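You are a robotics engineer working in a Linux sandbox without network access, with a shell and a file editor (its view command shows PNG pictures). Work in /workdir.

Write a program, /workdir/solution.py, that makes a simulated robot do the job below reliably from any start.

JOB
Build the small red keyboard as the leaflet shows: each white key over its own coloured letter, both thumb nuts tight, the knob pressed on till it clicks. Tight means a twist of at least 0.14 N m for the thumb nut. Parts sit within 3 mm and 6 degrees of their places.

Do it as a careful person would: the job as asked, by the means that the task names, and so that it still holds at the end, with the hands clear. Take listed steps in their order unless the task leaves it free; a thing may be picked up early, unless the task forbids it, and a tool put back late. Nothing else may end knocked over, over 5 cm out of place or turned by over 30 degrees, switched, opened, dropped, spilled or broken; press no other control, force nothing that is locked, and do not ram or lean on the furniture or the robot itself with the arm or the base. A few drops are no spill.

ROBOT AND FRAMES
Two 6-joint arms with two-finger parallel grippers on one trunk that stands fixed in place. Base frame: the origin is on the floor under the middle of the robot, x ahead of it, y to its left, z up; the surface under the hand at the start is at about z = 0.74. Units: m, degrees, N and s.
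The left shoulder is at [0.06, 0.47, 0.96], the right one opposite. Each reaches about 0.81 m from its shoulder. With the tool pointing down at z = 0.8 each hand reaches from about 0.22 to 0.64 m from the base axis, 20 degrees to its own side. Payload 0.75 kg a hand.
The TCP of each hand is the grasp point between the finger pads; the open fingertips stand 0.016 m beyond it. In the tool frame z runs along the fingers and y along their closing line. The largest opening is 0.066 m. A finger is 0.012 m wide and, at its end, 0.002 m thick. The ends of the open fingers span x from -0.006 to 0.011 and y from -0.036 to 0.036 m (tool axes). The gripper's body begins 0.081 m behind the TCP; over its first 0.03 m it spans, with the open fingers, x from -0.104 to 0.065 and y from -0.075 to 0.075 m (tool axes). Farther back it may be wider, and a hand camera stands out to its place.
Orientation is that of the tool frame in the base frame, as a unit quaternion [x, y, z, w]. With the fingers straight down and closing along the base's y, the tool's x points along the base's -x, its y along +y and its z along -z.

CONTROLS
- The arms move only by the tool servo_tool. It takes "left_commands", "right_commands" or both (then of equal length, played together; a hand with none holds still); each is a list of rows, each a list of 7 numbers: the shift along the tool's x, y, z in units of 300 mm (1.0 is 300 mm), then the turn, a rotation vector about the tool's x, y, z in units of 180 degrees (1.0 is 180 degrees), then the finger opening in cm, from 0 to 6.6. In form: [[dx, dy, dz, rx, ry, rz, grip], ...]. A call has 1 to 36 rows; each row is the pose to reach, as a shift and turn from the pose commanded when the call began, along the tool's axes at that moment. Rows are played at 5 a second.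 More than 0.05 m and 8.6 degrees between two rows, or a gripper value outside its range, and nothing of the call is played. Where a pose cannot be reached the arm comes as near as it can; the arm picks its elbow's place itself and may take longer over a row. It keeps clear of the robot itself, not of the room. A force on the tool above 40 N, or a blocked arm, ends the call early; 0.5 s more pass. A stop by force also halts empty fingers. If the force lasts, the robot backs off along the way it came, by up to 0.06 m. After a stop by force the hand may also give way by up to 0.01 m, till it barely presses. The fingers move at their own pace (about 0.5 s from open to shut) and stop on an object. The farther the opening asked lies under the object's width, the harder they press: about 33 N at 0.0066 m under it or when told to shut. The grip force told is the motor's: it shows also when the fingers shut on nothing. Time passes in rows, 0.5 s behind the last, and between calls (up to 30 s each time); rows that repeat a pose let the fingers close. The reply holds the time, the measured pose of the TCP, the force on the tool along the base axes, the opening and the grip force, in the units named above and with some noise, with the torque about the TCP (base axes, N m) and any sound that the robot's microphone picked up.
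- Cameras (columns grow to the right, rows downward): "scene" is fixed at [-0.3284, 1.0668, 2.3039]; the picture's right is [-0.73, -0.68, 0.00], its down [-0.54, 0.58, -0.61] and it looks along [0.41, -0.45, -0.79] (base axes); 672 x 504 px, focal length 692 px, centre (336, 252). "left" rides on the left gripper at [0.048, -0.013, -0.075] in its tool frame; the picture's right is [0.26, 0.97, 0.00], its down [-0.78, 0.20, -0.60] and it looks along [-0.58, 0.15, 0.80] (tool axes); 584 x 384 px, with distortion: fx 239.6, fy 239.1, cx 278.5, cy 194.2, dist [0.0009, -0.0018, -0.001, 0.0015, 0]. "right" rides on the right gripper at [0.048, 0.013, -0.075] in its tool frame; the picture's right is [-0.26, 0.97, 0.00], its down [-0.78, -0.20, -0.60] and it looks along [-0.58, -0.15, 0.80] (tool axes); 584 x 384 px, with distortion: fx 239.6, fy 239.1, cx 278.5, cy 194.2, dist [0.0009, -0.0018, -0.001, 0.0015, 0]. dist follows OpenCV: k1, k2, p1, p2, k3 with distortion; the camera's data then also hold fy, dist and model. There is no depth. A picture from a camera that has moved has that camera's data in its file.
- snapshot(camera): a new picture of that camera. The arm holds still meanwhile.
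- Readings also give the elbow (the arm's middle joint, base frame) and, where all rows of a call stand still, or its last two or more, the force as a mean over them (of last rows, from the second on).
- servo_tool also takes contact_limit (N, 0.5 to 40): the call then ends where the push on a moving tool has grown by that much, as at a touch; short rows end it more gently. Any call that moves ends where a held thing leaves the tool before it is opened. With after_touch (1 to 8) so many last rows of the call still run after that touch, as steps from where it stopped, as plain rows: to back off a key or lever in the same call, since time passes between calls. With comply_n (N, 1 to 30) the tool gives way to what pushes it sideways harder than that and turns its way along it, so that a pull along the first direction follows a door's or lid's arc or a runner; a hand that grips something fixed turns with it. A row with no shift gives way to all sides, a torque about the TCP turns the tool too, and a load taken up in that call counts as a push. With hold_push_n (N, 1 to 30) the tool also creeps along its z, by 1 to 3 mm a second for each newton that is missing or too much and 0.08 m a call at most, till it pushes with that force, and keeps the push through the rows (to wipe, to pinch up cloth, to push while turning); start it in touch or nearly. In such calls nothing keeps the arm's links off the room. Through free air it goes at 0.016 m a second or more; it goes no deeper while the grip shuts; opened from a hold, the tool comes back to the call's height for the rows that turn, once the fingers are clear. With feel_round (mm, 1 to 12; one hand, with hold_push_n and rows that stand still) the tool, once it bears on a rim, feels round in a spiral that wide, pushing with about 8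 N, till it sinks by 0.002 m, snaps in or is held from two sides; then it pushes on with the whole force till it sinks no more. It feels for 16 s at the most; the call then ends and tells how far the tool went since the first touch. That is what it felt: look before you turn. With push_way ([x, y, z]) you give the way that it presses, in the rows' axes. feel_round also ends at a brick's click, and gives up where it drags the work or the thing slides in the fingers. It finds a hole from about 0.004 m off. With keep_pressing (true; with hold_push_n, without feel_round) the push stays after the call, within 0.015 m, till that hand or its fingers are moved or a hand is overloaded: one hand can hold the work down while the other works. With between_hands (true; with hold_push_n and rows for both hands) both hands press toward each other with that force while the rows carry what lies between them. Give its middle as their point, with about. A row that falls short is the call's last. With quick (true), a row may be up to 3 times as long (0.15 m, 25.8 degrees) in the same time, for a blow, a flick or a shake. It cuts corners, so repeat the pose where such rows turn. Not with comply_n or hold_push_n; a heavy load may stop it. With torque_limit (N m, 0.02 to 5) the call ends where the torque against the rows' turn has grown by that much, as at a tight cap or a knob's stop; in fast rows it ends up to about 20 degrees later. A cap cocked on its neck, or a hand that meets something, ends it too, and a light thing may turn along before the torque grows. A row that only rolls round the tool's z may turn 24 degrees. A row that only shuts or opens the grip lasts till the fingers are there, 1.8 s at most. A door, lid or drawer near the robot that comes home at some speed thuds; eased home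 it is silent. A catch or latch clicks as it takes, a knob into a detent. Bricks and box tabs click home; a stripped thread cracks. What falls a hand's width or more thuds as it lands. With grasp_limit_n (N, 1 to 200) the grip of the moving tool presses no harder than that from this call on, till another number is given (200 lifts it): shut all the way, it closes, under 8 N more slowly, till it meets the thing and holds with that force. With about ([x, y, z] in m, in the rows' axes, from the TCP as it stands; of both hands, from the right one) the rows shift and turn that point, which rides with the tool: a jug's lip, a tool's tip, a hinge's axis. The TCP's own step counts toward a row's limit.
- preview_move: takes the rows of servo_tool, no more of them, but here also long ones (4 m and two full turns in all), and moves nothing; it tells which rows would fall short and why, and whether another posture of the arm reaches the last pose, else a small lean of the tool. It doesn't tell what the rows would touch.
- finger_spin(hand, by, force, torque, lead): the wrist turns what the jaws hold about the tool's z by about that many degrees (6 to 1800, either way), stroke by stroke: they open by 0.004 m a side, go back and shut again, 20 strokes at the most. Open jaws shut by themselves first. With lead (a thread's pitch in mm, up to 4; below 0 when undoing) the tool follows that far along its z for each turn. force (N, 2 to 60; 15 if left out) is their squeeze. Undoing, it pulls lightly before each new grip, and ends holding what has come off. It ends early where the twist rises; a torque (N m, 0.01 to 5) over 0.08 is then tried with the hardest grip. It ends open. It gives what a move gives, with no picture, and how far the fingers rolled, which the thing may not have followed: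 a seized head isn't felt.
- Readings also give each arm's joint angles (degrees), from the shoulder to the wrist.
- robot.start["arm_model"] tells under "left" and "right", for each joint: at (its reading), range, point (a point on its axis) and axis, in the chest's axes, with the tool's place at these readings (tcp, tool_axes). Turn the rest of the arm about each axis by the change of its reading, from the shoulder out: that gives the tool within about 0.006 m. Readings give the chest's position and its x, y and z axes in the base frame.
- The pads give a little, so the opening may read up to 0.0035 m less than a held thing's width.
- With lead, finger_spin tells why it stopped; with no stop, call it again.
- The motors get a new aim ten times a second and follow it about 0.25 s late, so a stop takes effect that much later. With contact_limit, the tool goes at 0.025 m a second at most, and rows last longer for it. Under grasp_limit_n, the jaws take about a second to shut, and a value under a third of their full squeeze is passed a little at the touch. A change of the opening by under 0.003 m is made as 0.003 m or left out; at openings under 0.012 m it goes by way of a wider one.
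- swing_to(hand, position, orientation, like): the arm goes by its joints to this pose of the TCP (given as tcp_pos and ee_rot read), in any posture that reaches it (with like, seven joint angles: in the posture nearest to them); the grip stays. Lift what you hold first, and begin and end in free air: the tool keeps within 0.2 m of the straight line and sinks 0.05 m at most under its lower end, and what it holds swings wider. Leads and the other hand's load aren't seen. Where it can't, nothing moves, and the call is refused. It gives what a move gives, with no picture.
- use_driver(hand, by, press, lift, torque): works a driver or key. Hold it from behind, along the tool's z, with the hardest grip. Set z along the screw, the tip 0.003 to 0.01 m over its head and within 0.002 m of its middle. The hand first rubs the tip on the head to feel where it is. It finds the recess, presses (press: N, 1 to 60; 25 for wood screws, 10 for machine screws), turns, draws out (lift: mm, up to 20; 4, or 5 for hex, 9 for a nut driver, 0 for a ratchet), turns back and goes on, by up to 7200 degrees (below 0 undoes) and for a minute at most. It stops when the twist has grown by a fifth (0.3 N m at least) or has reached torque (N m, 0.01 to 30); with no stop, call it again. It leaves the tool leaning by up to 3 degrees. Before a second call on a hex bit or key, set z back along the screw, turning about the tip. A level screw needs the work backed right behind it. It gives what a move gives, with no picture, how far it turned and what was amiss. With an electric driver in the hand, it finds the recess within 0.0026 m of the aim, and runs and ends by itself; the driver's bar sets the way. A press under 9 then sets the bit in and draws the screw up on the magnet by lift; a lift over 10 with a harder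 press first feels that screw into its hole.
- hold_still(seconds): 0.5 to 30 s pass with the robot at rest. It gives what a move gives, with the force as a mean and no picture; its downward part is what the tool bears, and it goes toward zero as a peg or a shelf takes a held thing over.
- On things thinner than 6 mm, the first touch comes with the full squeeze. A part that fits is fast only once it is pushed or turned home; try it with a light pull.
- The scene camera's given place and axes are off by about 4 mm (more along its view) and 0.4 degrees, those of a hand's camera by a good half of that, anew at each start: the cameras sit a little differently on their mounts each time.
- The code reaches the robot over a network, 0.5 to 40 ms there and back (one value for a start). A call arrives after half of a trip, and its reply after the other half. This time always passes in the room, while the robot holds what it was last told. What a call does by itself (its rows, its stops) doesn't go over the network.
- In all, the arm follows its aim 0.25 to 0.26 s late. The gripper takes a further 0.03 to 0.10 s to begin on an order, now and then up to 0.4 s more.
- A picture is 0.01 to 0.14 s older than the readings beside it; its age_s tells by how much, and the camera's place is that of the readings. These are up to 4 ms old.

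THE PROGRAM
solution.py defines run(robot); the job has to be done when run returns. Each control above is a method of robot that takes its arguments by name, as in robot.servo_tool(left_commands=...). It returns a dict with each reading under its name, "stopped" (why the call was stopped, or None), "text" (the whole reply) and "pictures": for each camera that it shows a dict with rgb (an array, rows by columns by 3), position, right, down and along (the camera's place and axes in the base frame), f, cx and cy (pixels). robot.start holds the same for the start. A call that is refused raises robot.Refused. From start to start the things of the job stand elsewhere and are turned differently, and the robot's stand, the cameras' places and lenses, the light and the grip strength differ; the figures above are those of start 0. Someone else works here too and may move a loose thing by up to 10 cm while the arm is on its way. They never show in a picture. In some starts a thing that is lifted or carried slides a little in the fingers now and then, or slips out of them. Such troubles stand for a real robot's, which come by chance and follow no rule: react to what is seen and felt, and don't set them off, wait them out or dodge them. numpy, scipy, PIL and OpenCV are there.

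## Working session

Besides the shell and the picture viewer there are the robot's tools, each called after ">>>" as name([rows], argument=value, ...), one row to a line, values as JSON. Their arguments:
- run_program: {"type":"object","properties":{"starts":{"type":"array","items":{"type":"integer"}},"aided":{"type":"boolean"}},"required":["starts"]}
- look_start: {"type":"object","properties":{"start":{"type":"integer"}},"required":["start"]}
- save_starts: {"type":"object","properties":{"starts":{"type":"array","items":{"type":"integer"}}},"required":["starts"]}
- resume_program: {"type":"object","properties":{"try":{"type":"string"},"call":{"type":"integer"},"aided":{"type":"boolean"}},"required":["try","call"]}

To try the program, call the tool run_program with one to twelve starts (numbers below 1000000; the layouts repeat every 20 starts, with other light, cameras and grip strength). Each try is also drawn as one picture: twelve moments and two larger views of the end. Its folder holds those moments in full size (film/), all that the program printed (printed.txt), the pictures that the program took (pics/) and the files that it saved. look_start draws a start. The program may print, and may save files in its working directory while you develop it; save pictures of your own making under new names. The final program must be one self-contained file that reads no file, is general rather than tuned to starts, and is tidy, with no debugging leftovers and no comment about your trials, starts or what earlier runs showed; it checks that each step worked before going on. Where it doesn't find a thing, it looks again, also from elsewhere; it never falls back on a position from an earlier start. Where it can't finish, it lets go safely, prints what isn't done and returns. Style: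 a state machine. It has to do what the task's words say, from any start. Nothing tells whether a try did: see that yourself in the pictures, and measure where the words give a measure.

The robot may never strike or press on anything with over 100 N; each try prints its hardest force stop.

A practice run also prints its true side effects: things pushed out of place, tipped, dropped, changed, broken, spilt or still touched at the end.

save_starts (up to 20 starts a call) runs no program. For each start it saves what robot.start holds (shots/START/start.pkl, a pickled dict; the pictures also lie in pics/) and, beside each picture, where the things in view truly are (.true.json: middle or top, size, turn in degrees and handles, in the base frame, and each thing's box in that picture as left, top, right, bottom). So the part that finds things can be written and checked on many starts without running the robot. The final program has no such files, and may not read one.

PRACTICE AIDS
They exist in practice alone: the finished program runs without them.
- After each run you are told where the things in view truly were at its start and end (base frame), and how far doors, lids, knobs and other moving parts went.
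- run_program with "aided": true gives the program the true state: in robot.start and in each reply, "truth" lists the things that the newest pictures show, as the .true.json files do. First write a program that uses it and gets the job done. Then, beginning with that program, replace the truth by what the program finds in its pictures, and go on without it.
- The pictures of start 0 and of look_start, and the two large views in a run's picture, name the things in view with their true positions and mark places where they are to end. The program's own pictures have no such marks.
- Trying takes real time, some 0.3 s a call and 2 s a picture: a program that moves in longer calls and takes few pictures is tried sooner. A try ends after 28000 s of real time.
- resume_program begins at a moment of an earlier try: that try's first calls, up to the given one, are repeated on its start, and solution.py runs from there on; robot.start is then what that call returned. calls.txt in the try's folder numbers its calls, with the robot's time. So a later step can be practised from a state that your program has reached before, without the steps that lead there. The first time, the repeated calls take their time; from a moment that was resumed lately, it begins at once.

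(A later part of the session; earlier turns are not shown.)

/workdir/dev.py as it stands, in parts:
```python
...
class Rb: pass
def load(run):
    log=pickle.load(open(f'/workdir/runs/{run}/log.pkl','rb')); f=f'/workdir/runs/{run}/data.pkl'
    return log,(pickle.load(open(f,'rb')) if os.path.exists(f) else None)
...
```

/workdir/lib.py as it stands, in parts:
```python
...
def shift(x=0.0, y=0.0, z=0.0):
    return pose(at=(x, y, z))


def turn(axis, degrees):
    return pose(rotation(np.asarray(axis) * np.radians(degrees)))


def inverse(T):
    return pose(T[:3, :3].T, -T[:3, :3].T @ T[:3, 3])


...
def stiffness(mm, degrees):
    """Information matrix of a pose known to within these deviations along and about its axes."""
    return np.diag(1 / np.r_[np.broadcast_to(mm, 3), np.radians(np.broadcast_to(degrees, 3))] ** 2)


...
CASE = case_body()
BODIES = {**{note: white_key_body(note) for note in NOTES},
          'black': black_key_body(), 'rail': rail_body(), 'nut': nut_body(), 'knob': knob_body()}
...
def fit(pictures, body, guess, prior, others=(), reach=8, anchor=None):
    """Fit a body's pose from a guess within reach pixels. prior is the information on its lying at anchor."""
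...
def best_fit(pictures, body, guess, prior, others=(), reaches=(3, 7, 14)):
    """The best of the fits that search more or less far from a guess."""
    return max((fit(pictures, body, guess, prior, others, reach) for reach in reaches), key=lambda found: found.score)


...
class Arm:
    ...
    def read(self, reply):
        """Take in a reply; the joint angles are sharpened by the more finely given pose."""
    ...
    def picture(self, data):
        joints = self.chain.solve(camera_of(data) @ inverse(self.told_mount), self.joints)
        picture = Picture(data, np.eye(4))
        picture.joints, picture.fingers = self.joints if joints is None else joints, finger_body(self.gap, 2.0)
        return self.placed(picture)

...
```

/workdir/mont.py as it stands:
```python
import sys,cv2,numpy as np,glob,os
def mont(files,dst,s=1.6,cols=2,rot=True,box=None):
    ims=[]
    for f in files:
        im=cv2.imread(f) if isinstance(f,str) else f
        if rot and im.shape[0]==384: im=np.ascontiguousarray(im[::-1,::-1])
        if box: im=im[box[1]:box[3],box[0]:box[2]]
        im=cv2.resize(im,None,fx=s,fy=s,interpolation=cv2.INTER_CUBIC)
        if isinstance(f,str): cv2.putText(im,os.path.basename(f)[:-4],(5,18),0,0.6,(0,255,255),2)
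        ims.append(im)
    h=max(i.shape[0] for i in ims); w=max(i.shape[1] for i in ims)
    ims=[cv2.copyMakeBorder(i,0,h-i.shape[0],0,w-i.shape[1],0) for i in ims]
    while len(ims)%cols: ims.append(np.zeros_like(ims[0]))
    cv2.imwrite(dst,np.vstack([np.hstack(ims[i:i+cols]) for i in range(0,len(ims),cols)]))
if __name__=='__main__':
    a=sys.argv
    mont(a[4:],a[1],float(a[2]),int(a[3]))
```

>>> run_program(starts=[0,1,2,3,4,5,6,7,8,9], aided=true)

```text
start 0: the program ran to its end; ended at 135 s after 90 calls; force stops 0; side effects: none; picture: runs/023_start0/film.png
truly, at the start (base frame, m): small keyboard case middle [0.418, 0.274, 0.77], turned -93.0 degrees; piano key middle [0.481, 0.628, 0.756], turned -94.0 degrees; piano key middle [0.481, -0.016, 0.756], turned -92.0 degrees; piano key middle [0.47, 0.464, 0.756], turned -94.0 degrees; piano key middle [0.512, -0.158, 0.756], turned -98.0 degrees; piano key middle [0.49, 0.728, 0.756], turned 72.0 degrees; piano key middle [0.483, 0.083, 0.756], turned -92.0 degrees; piano key middle [0.476, 0.546, 0.756], turned -94.0 degrees; wide piano key middle [0.479, -0.065, 0.756], turned -92.0 degrees; piano key middle [0.484, 0.669, 0.762], turned -94.0 degrees; piano key middle [0.478, 0.587, 0.762], turned -94.0 degrees; piano key middle [0.473, 0.505, 0.762], turned -94.0 degrees; piano key middle [0.482, 0.033, 0.762], turned -92.0 degrees; piano key middle [0.362, -0.1, 0.762], turned 31.0 degrees; key rail middle [0.368, 0.594, 0.753], turned -94.0 degrees; thumb nut middle [0.556, 0.045, 0.752], turned -141.0 degrees
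truly, at the end (base frame, m): small keyboard case middle [0.418, 0.274, 0.77], turned -93.0 degrees; piano key middle [0.481, 0.628, 0.756], turned -94.0 degrees; piano key middle [0.481, -0.016, 0.756], turned -92.0 degrees; piano key middle [0.47, 0.464, 0.756], turned -94.0 degrees; piano key middle [0.512, -0.158, 0.756], turned -98.0 degrees; piano key middle [0.49, 0.728, 0.756], turned 72.0 degrees; piano key middle [0.483, 0.083, 0.756], turned -92.0 degrees; piano key middle [0.476, 0.546, 0.756], turned -94.0 degrees; wide piano key middle [0.479, -0.065, 0.756], turned -92.0 degrees; piano key middle [0.484, 0.669, 0.762], turned -94.0 degrees; piano key middle [0.478, 0.587, 0.762], turned -94.0 degrees; piano key middle [0.473, 0.505, 0.762], turned -94.0 degrees; piano key middle [0.482, 0.033, 0.762], turned -92.0 degrees; piano key middle [0.362, -0.1, 0.762], turned 31.0 degrees; key rail middle [0.368, 0.594, 0.753], turned -94.0 degrees; thumb nut middle [0.556, 0.045, 0.752], turned -141.0 degrees
cal right board 0.64 106 2.1 14
[array([-0.01, -0.09,  0.18, -0.39, -0.21, -2.79]), array([-0.02, -0.24, -0.06,  0.58,  0.66, -4.59])] [1. 2. 2. 2. 1. 2. 3. 2. 2. 1. 3. 6. 1. 2.]
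saved at call 90
calls 90 real 103 cpu 9

start 1: the program ran to its end; ended at 111 s after 74 calls; force stops 0; side effects: none; picture: runs/023_start1/film.png
truly, at the start (base frame, m): small keyboard case middle [0.373, 0.279, 0.77], turned -96.0 degrees; piano key middle [0.42, 0.639, 0.756], turned -93.0 degrees; piano key middle [0.431, -0.011, 0.756], turned -70.0 degrees; piano key middle [0.44, 0.478, 0.756], turned -90.0 degrees; piano key middle [0.443, -0.173, 0.756], turned 126.0 degrees; piano key middle [0.425, 0.721, 0.756], turned -93.0 degrees; piano key middle [0.397, 0.082, 0.756], turned -70.0 degrees; piano key middle [0.415, 0.557, 0.756], turned -93.0 degrees; wide piano key middle [0.448, -0.057, 0.756], turned -70.0 degrees; piano key middle [0.423, 0.68, 0.762], turned -93.0 degrees; piano key middle [0.418, 0.598, 0.762], turned -93.0 degrees; piano key middle [0.413, 0.516, 0.762], turned -93.0 degrees; piano key middle [0.437, 0.03, 0.762], turned 112.0 degrees; piano key middle [0.508, -0.067, 0.762], turned -69.0 degrees; key rail middle [0.307, 0.604, 0.753], turned -93.0 degrees; thumb nut middle [0.304, 0.023, 0.752], turned 110.0 degrees
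truly, at the end (base frame, m): small keyboard case middle [0.373, 0.279, 0.77], turned -96.0 degrees; piano key middle [0.42, 0.639, 0.756], turned -93.0 degrees; piano key middle [0.431, -0.011, 0.756], turned -70.0 degrees; piano key middle [0.44, 0.478, 0.756], turned -90.0 degrees; piano key middle [0.443, -0.173, 0.756], turned 126.0 degrees; piano key middle [0.425, 0.721, 0.756], turned -93.0 degrees; piano key middle [0.397, 0.082, 0.756], turned -70.0 degrees; piano key middle [0.415, 0.557, 0.756], turned -93.0 degrees; wide piano key middle [0.448, -0.057, 0.756], turned -70.0 degrees; piano key middle [0.423, 0.68, 0.762], turned -93.0 degrees; piano key middle [0.418, 0.598, 0.762], turned -93.0 degrees; piano key middle [0.413, 0.516, 0.762], turned -93.0 degrees; piano key middle [0.437, 0.03, 0.762], turned 112.0 degrees; piano key middle [0.508, -0.067, 0.762], turned -69.0 degrees; key rail middle [0.307, 0.604, 0.753], turned -93.0 degrees; thumb nut middle [0.304, 0.023, 0.752], turned 110.0 degrees
cal right board None 11
cal right board None 11
cal right board None 11
cal right board None 11
Traceback (most recent call last):
  File "solution.py", line 958, in run
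    try: main(rec)
         ~~~~^^^^^
  File "solution.py", line 940, in main
    P += B.measure(B.boards[1], R, BOARD_VIEWS)
         ~~~~~~~~~^^^^^^^^^^^^^^^^^^^^^^^^^^^^^
  File "solution.py", line 920, in measure
    raise Trouble(f'the {thing.kind} was not seen often enough')
<run_path>.Trouble: the board was not seen often enough

calls 74 real 86 cpu 7

start 2: the program ran to its end; ended at 133 s after 90 calls; force stops 0; side effects: none; picture: runs/023_start2/film.png
truly, at the start (base frame, m): small keyboard case middle [0.439, 0.226, 0.77], turned -85.0 degrees; piano key middle [0.486, 0.57, 0.756], turned -98.0 degrees; piano key middle [0.485, -0.045, 0.756], turned -92.0 degrees; piano key middle [0.463, 0.408, 0.756], turned -98.0 degrees; piano key middle [0.483, -0.22, 0.756], turned -129.0 degrees; piano key middle [0.497, 0.651, 0.756], turned -98.0 degrees; piano key middle [0.489, 0.053, 0.756], turned -92.0 degrees; piano key middle [0.475, 0.489, 0.756], turned -98.0 degrees; wide piano key middle [0.483, -0.094, 0.756], turned -92.0 degrees; piano key middle [0.492, 0.611, 0.762], turned -98.0 degrees; piano key middle [0.48, 0.529, 0.762], turned -98.0 degrees; piano key middle [0.469, 0.448, 0.762], turned -98.0 degrees; piano key middle [0.487, 0.004, 0.762], turned -92.0 degrees; piano key middle [0.481, -0.143, 0.762], turned -92.0 degrees; key rail middle [0.365, 0.609, 0.753], turned 82.0 degrees; thumb nut middle [0.37, 0.015, 0.752], turned 120.0 degrees
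truly, at the end (base frame, m): small keyboard case middle [0.439, 0.226, 0.77], turned -85.0 degrees; piano key middle [0.486, 0.57, 0.756], turned -98.0 degrees; piano key middle [0.485, -0.045, 0.756], turned -92.0 degrees; piano key middle [0.463, 0.408, 0.756], turned -98.0 degrees; piano key middle [0.483, -0.22, 0.756], turned -129.0 degrees; piano key middle [0.497, 0.651, 0.756], turned -98.0 degrees; piano key middle [0.489, 0.053, 0.756], turned -92.0 degrees; piano key middle [0.475, 0.489, 0.756], turned -98.0 degrees; wide piano key middle [0.483, -0.094, 0.756], turned -92.0 degrees; piano key middle [0.492, 0.611, 0.762], turned -98.0 degrees; piano key middle [0.48, 0.529, 0.762], turned -98.0 degrees; piano key middle [0.469, 0.448, 0.762], turned -98.0 degrees; piano key middle [0.487, 0.004, 0.762], turned -92.0 degrees; piano key middle [0.481, -0.143, 0.762], turned -92.0 degrees; key rail middle [0.365, 0.609, 0.753], turned 82.0 degrees; thumb nut middle [0.37, 0.015, 0.752], turned 120.0 degrees
cal right board 0.65 104 0.5 13
[array([ 0.01,  0.2 , -0.34,  0.8 ,  1.64,  0.58]), array([ 0.  , -0.09, -0.06,  2.91,  2.04,  2.66])] [1. 1. 1. 0. 1. 1. 2. 1. 1. 1. 1. 1. 1.]
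saved at call 90
calls 90 real 109 cpu 9

start 3: the program ran to its end; ended at 109 s after 71 calls; force stops 0; side effects: none; picture: runs/023_start3/film.png
truly, at the start (base frame, m): small keyboard case middle [0.376, 0.227, 0.77], turned -91.0 degrees; piano key middle [0.397, 0.589, 0.756], turned -84.0 degrees; piano key middle [0.449, -0.05, 0.756], turned -90.0 degrees; piano key middle [0.415, 0.426, 0.756], turned -84.0 degrees; piano key middle [0.448, -0.197, 0.756], turned -90.0 degrees; piano key middle [0.388, 0.671, 0.756], turned -84.0 degrees; piano key middle [0.45, 0.049, 0.756], turned -90.0 degrees; piano key middle [0.406, 0.508, 0.756], turned -84.0 degrees; wide piano key middle [0.449, -0.099, 0.756], turned -90.0 degrees; piano key middle [0.392, 0.63, 0.762], turned -84.0 degrees; piano key middle [0.413, 0.55, 0.762], turned 105.0 degrees; piano key middle [0.41, 0.467, 0.762], turned -84.0 degrees; piano key middle [0.449, -0.001, 0.762], turned -90.0 degrees; piano key middle [0.404, -0.16, 0.762], turned 92.0 degrees; key rail middle [0.291, 0.536, 0.753], turned -84.0 degrees; thumb nut middle [0.328, 0.0, 0.752], turned 178.0 degrees
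truly, at the end (base frame, m): small keyboard case middle [0.376, 0.227, 0.77], turned -91.0 degrees; piano key middle [0.397, 0.589, 0.756], turned -84.0 degrees; piano key middle [0.449, -0.05, 0.756], turned -90.0 degrees; piano key middle [0.415, 0.426, 0.756], turned -84.0 degrees; piano key middle [0.448, -0.197, 0.756], turned -90.0 degrees; piano key middle [0.388, 0.671, 0.756], turned -84.0 degrees; piano key middle [0.45, 0.049, 0.756], turned -90.0 degrees; piano key middle [0.406, 0.508, 0.756], turned -84.0 degrees; wide piano key middle [0.449, -0.099, 0.756], turned -90.0 degrees; piano key middle [0.392, 0.63, 0.762], turned -84.0 degrees; piano key middle [0.413, 0.55, 0.762], turned 105.0 degrees; piano key middle [0.41, 0.467, 0.762], turned -84.0 degrees; piano key middle [0.449, -0.001, 0.762], turned -90.0 degrees; piano key middle [0.404, -0.16, 0.762], turned 92.0 degrees; key rail middle [0.291, 0.536, 0.753], turned -84.0 degrees; thumb nut middle [0.328, 0.0, 0.752], turned 178.0 degrees
cal right board 0.60 160 1.8 11
cal right board None 11
cal right board None 11
cal right board None 11
Traceback (most recent call last):
  File "solution.py", line 958, in run
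    try: main(rec)
         ~~~~^^^^^
  File "solution.py", line 940, in main
    P += B.measure(B.boards[1], R, BOARD_VIEWS)
         ~~~~~~~~~^^^^^^^^^^^^^^^^^^^^^^^^^^^^^
  File "solution.py", line 920, in measure
    raise Trouble(f'the {thing.kind} was not seen often enough')
<run_path>.Trouble: the board was not seen often enough

calls 71 real 85 cpu 8

start 4: the program ran to its end; ended at 137 s after 92 calls; force stops 0; side effects: none; picture: runs/023_start4/film.png
truly, at the start (base frame, m): small keyboard case middle [0.445, 0.234, 0.77], turned -86.0 degrees; piano key middle [0.447, 0.586, 0.756], turned -86.0 degrees; piano key middle [0.486, -0.056, 0.756], turned -89.0 degrees; piano key middle [0.459, 0.423, 0.756], turned -86.0 degrees; piano key middle [0.487, -0.204, 0.756], turned -89.0 degrees; piano key middle [0.441, 0.668, 0.756], turned -86.0 degrees; piano key middle [0.484, 0.042, 0.756], turned -89.0 degrees; piano key middle [0.453, 0.505, 0.756], turned -86.0 degrees; wide piano key middle [0.486, -0.106, 0.756], turned -89.0 degrees; piano key middle [0.444, 0.627, 0.762], turned -86.0 degrees; piano key middle [0.45, 0.545, 0.762], turned -86.0 degrees; piano key middle [0.456, 0.464, 0.762], turned -86.0 degrees; piano key middle [0.507, -0.013, 0.762], turned -91.0 degrees; piano key middle [0.487, -0.155, 0.762], turned -89.0 degrees; key rail middle [0.339, 0.537, 0.753], turned -86.0 degrees; thumb nut middle [0.377, -0.01, 0.752], turned 160.0 degrees
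truly, at the end (base frame, m): small keyboard case middle [0.445, 0.234, 0.77], turned -86.0 degrees; piano key middle [0.447, 0.586, 0.756], turned -86.0 degrees; piano key middle [0.486, -0.056, 0.756], turned -89.0 degrees; piano key middle [0.459, 0.423, 0.756], turned -86.0 degrees; piano key middle [0.487, -0.204, 0.756], turned -89.0 degrees; piano key middle [0.441, 0.668, 0.756], turned -86.0 degrees; piano key middle [0.484, 0.042, 0.756], turned -89.0 degrees; piano key middle [0.453, 0.505, 0.756], turned -86.0 degrees; wide piano key middle [0.486, -0.106, 0.756], turned -89.0 degrees; piano key middle [0.444, 0.627, 0.762], turned -86.0 degrees; piano key middle [0.45, 0.545, 0.762], turned -86.0 degrees; piano key middle [0.456, 0.464, 0.762], turned -86.0 degrees; piano key middle [0.507, -0.013, 0.762], turned -91.0 degrees; piano key middle [0.487, -0.155, 0.762], turned -89.0 degrees; key rail middle [0.339, 0.537, 0.753], turned -86.0 degrees; thumb nut middle [0.377, -0.01, 0.752], turned 160.0 degrees
[array([ 0.1 , -0.14,  0.27, -0.46,  0.45,  0.17]), array([-0.13, -0.15,  0.29,  1.74, -0.74,  0.52])] [2. 2. 1. 1. 1. 1. 2. 2. 1. 1. 1. 7. 1. 1. 7.]
saved at call 92
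calls 92 real 110 cpu 8

start 5: the program ran to its end; ended at 110 s after 72 calls; force stops 0; side effects: none; picture: runs/023_start5/film.png
truly, at the start (base frame, m): small keyboard case middle [0.456, 0.133, 0.77], turned -92.0 degrees; piano key middle [0.455, 0.464, 0.756], turned -87.0 degrees; piano key middle [0.459, -0.138, 0.756], turned -95.0 degrees; piano key middle [0.465, 0.301, 0.756], turned -87.0 degrees; piano key middle [0.369, -0.291, 0.756], turned -104.0 degrees; piano key middle [0.45, 0.546, 0.756], turned -87.0 degrees; piano key middle [0.467, -0.04, 0.756], turned -95.0 degrees; piano key middle [0.46, 0.383, 0.756], turned -87.0 degrees; wide piano key middle [0.455, -0.187, 0.756], turned -95.0 degrees; piano key middle [0.453, 0.505, 0.762], turned -87.0 degrees; piano key middle [0.458, 0.423, 0.762], turned -87.0 degrees; piano key middle [0.463, 0.342, 0.762], turned -87.0 degrees; piano key middle [0.502, -0.083, 0.762], turned -97.0 degrees; piano key middle [0.485, -0.239, 0.762], turned -75.0 degrees; key rail middle [0.347, 0.417, 0.753], turned -87.0 degrees; thumb nut middle [0.341, -0.07, 0.752], turned -79.0 degrees
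truly, at the end (base frame, m): small keyboard case middle [0.456, 0.133, 0.77], turned -92.0 degrees; piano key middle [0.455, 0.464, 0.756], turned -87.0 degrees; piano key middle [0.459, -0.138, 0.756], turned -95.0 degrees; piano key middle [0.465, 0.301, 0.756], turned -87.0 degrees; piano key middle [0.369, -0.291, 0.756], turned -104.0 degrees; piano key middle [0.45, 0.546, 0.756], turned -87.0 degrees; piano key middle [0.467, -0.04, 0.756], turned -95.0 degrees; piano key middle [0.46, 0.383, 0.756], turned -87.0 degrees; wide piano key middle [0.455, -0.187, 0.756], turned -95.0 degrees; piano key middle [0.453, 0.505, 0.762], turned -87.0 degrees; piano key middle [0.458, 0.423, 0.762], turned -87.0 degrees; piano key middle [0.463, 0.342, 0.762], turned -87.0 degrees; piano key middle [0.502, -0.083, 0.762], turned -97.0 degrees; piano key middle [0.485, -0.239, 0.762], turned -75.0 degrees; key rail middle [0.347, 0.417, 0.753], turned -87.0 degrees; thumb nut middle [0.341, -0.07, 0.752], turned -79.0 degrees
cal right board 0.75 138 3.3 10
Traceback (most recent call last):
  File "solution.py", line 958, in run
    try: main(rec)
         ~~~~^^^^^
  File "solution.py", line 940, in main
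    P += B.measure(B.boards[1], R, BOARD_VIEWS)
         ~~~~~~~~~^^^^^^^^^^^^^^^^^^^^^^^^^^^^^
  File "solution.py", line 920, in measure
    raise Trouble(f'the {thing.kind} was not seen often enough')
<run_path>.Trouble: the board was not seen often enough

calls 72 real 89 cpu 9

start 6: the program ran to its end; ended at 135 s after 91 calls; force stops 0; side effects: none; picture: runs/023_start6/film.png
truly, at the start (base frame, m): small keyboard case middle [0.393, 0.271, 0.77], turned -92.0 degrees; piano key middle [0.406, 0.613, 0.756], turned -89.0 degrees; piano key middle [0.423, 0.005, 0.756], turned -92.0 degrees; piano key middle [0.41, 0.449, 0.756], turned -89.0 degrees; piano key middle [0.316, -0.162, 0.756], turned 153.0 degrees; piano key middle [0.4, 0.727, 0.754], turned 98.0 degrees; piano key middle [0.427, 0.103, 0.756], turned -92.0 degrees; piano key middle [0.408, 0.531, 0.756], turned -89.0 degrees; wide piano key middle [0.421, -0.044, 0.756], turned -92.0 degrees; piano key middle [0.405, 0.654, 0.762], turned -89.0 degrees; piano key middle [0.407, 0.572, 0.762], turned -89.0 degrees; piano key middle [0.409, 0.49, 0.762], turned -89.0 degrees; piano key middle [0.494, 0.055, 0.762], turned 66.0 degrees; piano key middle [0.419, -0.094, 0.762], turned -92.0 degrees; key rail middle [0.296, 0.57, 0.753], turned -89.0 degrees; thumb nut middle [0.319, 0.054, 0.752], turned -43.0 degrees
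truly, at the end (base frame, m): small keyboard case middle [0.393, 0.271, 0.77], turned -92.0 degrees; piano key middle [0.406, 0.613, 0.756], turned -89.0 degrees; piano key middle [0.423, 0.005, 0.756], turned -92.0 degrees; piano key middle [0.41, 0.449, 0.756], turned -89.0 degrees; piano key middle [0.316, -0.162, 0.756], turned 153.0 degrees; piano key middle [0.4, 0.727, 0.754], turned 98.0 degrees; piano key middle [0.427, 0.103, 0.756], turned -92.0 degrees; piano key middle [0.408, 0.531, 0.756], turned -89.0 degrees; wide piano key middle [0.421, -0.044, 0.756], turned -92.0 degrees; piano key middle [0.405, 0.654, 0.762], turned -89.0 degrees; piano key middle [0.407, 0.572, 0.762], turned -89.0 degrees; piano key middle [0.409, 0.49, 0.762], turned -89.0 degrees; piano key middle [0.494, 0.055, 0.762], turned 66.0 degrees; piano key middle [0.419, -0.094, 0.762], turned -92.0 degrees; key rail middle [0.296, 0.57, 0.753], turned -89.0 degrees; thumb nut middle [0.319, 0.054, 0.752], turned -43.0 degrees
cal right board 0.59 104 0.8 13
[array([-0.02,  0.24, -0.4 , -3.65,  0.05, -1.4 ]), array([-0.  , -0.09,  0.01, -1.75,  0.44, -5.17])] [2. 2. 1. 2. 2. 2. 3. 2. 1. 2. 0. 0. 1.]
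saved at call 91
calls 91 real 106 cpu 9

start 7: the program ran to its end; ended at 134 s after 92 calls; force stops 0; side effects: none; picture: runs/023_start7/film.png
truly, at the start (base frame, m): small keyboard case middle [0.406, 0.275, 0.77], turned -91.0 degrees; piano key middle [0.42, 0.611, 0.756], turned -96.0 degrees; piano key middle [0.443, -0.004, 0.756], turned -76.0 degrees; piano key middle [0.401, 0.448, 0.756], turned -96.0 degrees; piano key middle [0.479, -0.148, 0.756], turned -76.0 degrees; piano key middle [0.429, 0.693, 0.756], turned -96.0 degrees; piano key middle [0.419, 0.091, 0.756], turned -76.0 degrees; piano key middle [0.41, 0.53, 0.756], turned -96.0 degrees; wide piano key middle [0.455, -0.052, 0.756], turned -76.0 degrees; piano key middle [0.424, 0.652, 0.762], turned -96.0 degrees; piano key middle [0.415, 0.571, 0.762], turned -96.0 degrees; piano key middle [0.406, 0.489, 0.762], turned -96.0 degrees; piano key middle [0.431, 0.043, 0.762], turned -76.0 degrees; piano key middle [0.487, -0.099, 0.762], turned 106.0 degrees; key rail middle [0.305, 0.583, 0.753], turned -96.0 degrees; thumb nut middle [0.303, 0.073, 0.752], turned 26.0 degrees
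truly, at the end (base frame, m): small keyboard case middle [0.406, 0.275, 0.77], turned -91.0 degrees; piano key middle [0.42, 0.611, 0.756], turned -96.0 degrees; piano key middle [0.443, -0.004, 0.756], turned -76.0 degrees; piano key middle [0.401, 0.448, 0.756], turned -96.0 degrees; piano key middle [0.479, -0.148, 0.756], turned -76.0 degrees; piano key middle [0.429, 0.693, 0.756], turned -96.0 degrees; piano key middle [0.419, 0.091, 0.756], turned -76.0 degrees; piano key middle [0.41, 0.53, 0.756], turned -96.0 degrees; wide piano key middle [0.455, -0.052, 0.756], turned -76.0 degrees; piano key middle [0.424, 0.652, 0.762], turned -96.0 degrees; piano key middle [0.415, 0.571, 0.762], turned -96.0 degrees; piano key middle [0.406, 0.489, 0.762], turned -96.0 degrees; piano key middle [0.431, 0.043, 0.762], turned -76.0 degrees; piano key middle [0.487, -0.099, 0.762], turned 106.0 degrees; key rail middle [0.305, 0.583, 0.753], turned -96.0 degrees; thumb nut middle [0.303, 0.073, 0.752], turned 26.0 degrees
[array([-0.02,  0.16, -0.37, -0.61,  0.95,  2.11]), array([ 0.15,  0.06, -0.1 , -1.14, -0.26, -1.4 ])] [1. 1. 1. 2. 1. 1. 3. 3. 1. 1. 1. 3. 2. 2. 7.]
saved at call 92
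calls 92 real 109 cpu 8

start 8: the program ran to its end; ended at 114 s after 73 calls; force stops 0; side effects: none; picture: runs/023_start8/film.png
truly, at the start (base frame, m): small keyboard case middle [0.37, 0.186, 0.77], turned -94.0 degrees; piano key middle [0.425, 0.536, 0.756], turned -84.0 degrees; piano key middle [0.444, -0.082, 0.756], turned -89.0 degrees; piano key middle [0.442, 0.373, 0.756], turned -84.0 degrees; piano key middle [0.473, -0.269, 0.751], turned -71.0 degrees; piano key middle [0.417, 0.618, 0.756], turned -84.0 degrees; piano key middle [0.38, 0.013, 0.756], turned -94.0 degrees; piano key middle [0.434, 0.455, 0.756], turned -84.0 degrees; wide piano key middle [0.311, -0.179, 0.755], turned 10.0 degrees; piano key middle [0.421, 0.577, 0.762], turned -84.0 degrees; piano key middle [0.429, 0.496, 0.762], turned -84.0 degrees; piano key middle [0.438, 0.414, 0.762], turned -84.0 degrees; piano key middle [0.444, -0.033, 0.762], turned -89.0 degrees; piano key middle [0.446, -0.181, 0.762], turned -89.0 degrees; key rail middle [0.302, 0.532, 0.753], turned 98.0 degrees; thumb nut middle [0.323, -0.037, 0.752], turned -178.0 degrees
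truly, at the end (base frame, m): small keyboard case middle [0.37, 0.186, 0.77], turned -94.0 degrees; piano key middle [0.425, 0.536, 0.756], turned -84.0 degrees; piano key middle [0.444, -0.082, 0.756], turned -89.0 degrees; piano key middle [0.442, 0.373, 0.756], turned -84.0 degrees; piano key middle [0.473, -0.269, 0.751], turned -71.0 degrees; piano key middle [0.417, 0.618, 0.756], turned -84.0 degrees; piano key middle [0.38, 0.013, 0.756], turned -94.0 degrees; piano key middle [0.434, 0.455, 0.756], turned -84.0 degrees; wide piano key middle [0.311, -0.179, 0.755], turned 10.0 degrees; piano key middle [0.421, 0.577, 0.762], turned -84.0 degrees; piano key middle [0.429, 0.496, 0.762], turned -84.0 degrees; piano key middle [0.438, 0.414, 0.762], turned -84.0 degrees; piano key middle [0.444, -0.033, 0.762], turned -89.0 degrees; piano key middle [0.446, -0.181, 0.762], turned -89.0 degrees; key rail middle [0.302, 0.532, 0.753], turned 98.0 degrees; thumb nut middle [0.323, -0.037, 0.752], turned -178.0 degrees
cal right board 0.57 129 0.4 11
cal right board 0.81 114 1.2 10
Traceback (most recent call last):
  File "solution.py", line 958, in run
    try: main(rec)
         ~~~~^^^^^
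  File "solution.py", line 940, in main
    P += B.measure(B.boards[1], R, BOARD_VIEWS)
         ~~~~~~~~~^^^^^^^^^^^^^^^^^^^^^^^^^^^^^
  File "solution.py", line 920, in measure
    raise Trouble(f'the {thing.kind} was not seen often enough')
<run_path>.Trouble: the board was not seen often enough

calls 73 real 94 cpu 9

start 9: the program ran to its end; ended at 142 s after 93 calls; force stops 0; side effects: none; picture: runs/023_start9/film.png
truly, at the start (base frame, m): small keyboard case middle [0.47, 0.335, 0.77], turned -88.0 degrees; piano key middle [0.485, 0.68, 0.756], turned -89.0 degrees; piano key middle [0.471, 0.056, 0.756], turned -92.0 degrees; piano key middle [0.487, 0.516, 0.756], turned -89.0 degrees; piano key middle [0.42, -0.113, 0.756], turned -71.0 degrees; piano key middle [0.484, 0.762, 0.756], turned -89.0 degrees; piano key middle [0.475, 0.154, 0.756], turned -92.0 degrees; piano key middle [0.486, 0.598, 0.756], turned -89.0 degrees; wide piano key middle [0.513, 0.007, 0.756], turned 91.0 degrees; piano key middle [0.485, 0.721, 0.762], turned -89.0 degrees; piano key middle [0.486, 0.639, 0.762], turned -89.0 degrees; piano key middle [0.487, 0.557, 0.762], turned -89.0 degrees; piano key middle [0.473, 0.105, 0.762], turned -92.0 degrees; piano key middle [0.467, -0.043, 0.762], turned -92.0 degrees; key rail middle [0.375, 0.694, 0.753], turned -91.0 degrees; thumb nut middle [0.401, 0.114, 0.752], turned -36.0 degrees
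truly, at the end (base frame, m): small keyboard case middle [0.47, 0.335, 0.77], turned -88.0 degrees; piano key middle [0.485, 0.68, 0.756], turned -89.0 degrees; piano key middle [0.471, 0.056, 0.756], turned -92.0 degrees; piano key middle [0.487, 0.516, 0.756], turned -89.0 degrees; piano key middle [0.42, -0.113, 0.756], turned -71.0 degrees; piano key middle [0.484, 0.762, 0.756], turned -89.0 degrees; piano key middle [0.475, 0.154, 0.756], turned -92.0 degrees; piano key middle [0.486, 0.598, 0.756], turned -89.0 degrees; wide piano key middle [0.513, 0.007, 0.756], turned 91.0 degrees; piano key middle [0.485, 0.721, 0.762], turned -89.0 degrees; piano key middle [0.486, 0.639, 0.762], turned -89.0 degrees; piano key middle [0.487, 0.557, 0.762], turned -89.0 degrees; piano key middle [0.473, 0.105, 0.762], turned -92.0 degrees; piano key middle [0.467, -0.043, 0.762], turned -92.0 degrees; key rail middle [0.375, 0.694, 0.753], turned -91.0 degrees; thumb nut middle [0.401, 0.114, 0.752], turned -36.0 degrees
[array([ 0.  ,  0.23, -0.4 , -3.77,  1.03, -3.27]), array([-0.35, -0.02,  0.77, -3.01, -2.89, -2.09])] [1. 2. 1. 2. 2. 2. 4. 3. 1. 2. 2. 1. 5. 7.]
saved at call 93
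calls 93 real 116 cpu 9
```

```bash
cd /workdir; cat > t_rc.py <<'E'
from dev import *
import lib
lib.CASE=CASE=BODIES['case']
for n in range(10):
    log,_=load(f'022_start{n}'); rb=Rb(); rb.start=log[0][2]; R=Arm(rb,'right')
    c=[t for t in log[0][2]['truth'] if 'case' in t['name']][0]; C=shift(c['centre'][0]*1000+6,c['centre'][1]*1000-6,740)@turn(Z,c['yaw']+1); k=0; print(n,end=' ')
    for name,kw,r in log[1:]:
        if name!='snapshot': R.read(r)
        elif kw['camera']=='right' and k<4:
            k+=1; p=R.picture(r['pictures']['right']); t=time.time()
            G=[p.camera@turn(X,a)@turn(Y,b)@inverse(p.camera)@C for a,b in product((-6,-3,0,3,6),repeat=2)]
            fs=[fit([p],CASE,g,stiffness(15,3),reach=12) for g in G]; sc=np.array([f.score*min(f.extent,100)/100 for f in fs]); f=fs[sc.argmax()]
            f=best_fit([p],CASE,f.pose,stiffness(8,2),reaches=(3,7)); print('| %.2f %d n=%d med %.2f %.1fs'%(f.score,f.extent,(sc>sc.max()-.04).sum(),np.median(sc),time.time()-t),end=' ')
    print()
E
python t_rc.py
```

```text
0 | 0.71 307 n=1 med 0.42 3.0s | 0.74 365 n=1 med 0.40 3.2s | 0.63 277 n=1 med 0.46 2.9s | 0.70 292 n=1 med 0.42 3.0s 
1 | 0.73 367 n=2 med 0.35 3.0s | 0.73 387 n=2 med 0.35 3.0s | 0.49 237 n=3 med 0.31 2.9s | 0.76 257 n=2 med 0.33 3.0s 
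2 | 0.75 272 n=2 med 0.43 3.2s | 0.75 360 n=2 med 0.41 3.1s | 0.76 288 n=2 med 0.43 2.8s | 0.69 250 n=1 med 0.41 2.8s 
3 | 0.74 293 n=2 med 0.42 3.0s | 0.75 392 n=2 med 0.39 3.0s | 0.58 256 n=1 med 0.42 2.8s | 0.73 246 n=1 med 0.43 2.8s 
4 | 0.74 289 n=1 med 0.43 2.8s | 0.74 366 n=2 med 0.43 3.1s | 0.65 255 n=1 med 0.46 2.7s | 0.70 251 n=2 med 0.40 2.7s 
5 | 0.75 336 n=2 med 0.40 3.2s | 0.77 423 n=2 med 0.39 3.1s | 0.65 278 n=1 med 0.42 2.8s | 0.71 273 n=4 med 0.41 2.8s 
6 | 0.70 317 n=1 med 0.34 2.8s | 0.73 393 n=1 med 0.31 3.0s | 0.58 252 n=1 med 0.35 2.6s | 0.69 250 n=1 med 0.34 2.8s 
7 | 0.72 300 n=2 med 0.39 2.9s | 0.75 377 n=1 med 0.36 3.6s | 0.69 265 n=2 med 0.43 2.9s | 0.72 277 n=2 med 0.40 3.2s 
8 | 0.73 313 n=2 med 0.43 3.8s | 0.75 392 n=4 med 0.39 3.9s | 0.60 254 n=1 med 0.44 3.8s | 0.69 272 n=2 med 0.39 3.1s 
9 | 0.65 304 n=2 med 0.40 3.6s | 0.68 383 n=2 med 0.37 4.4s | 0.66 324 n=1 med 0.37 3.2s | 0.68 297 n=1 med 0.40 3.2s 
```

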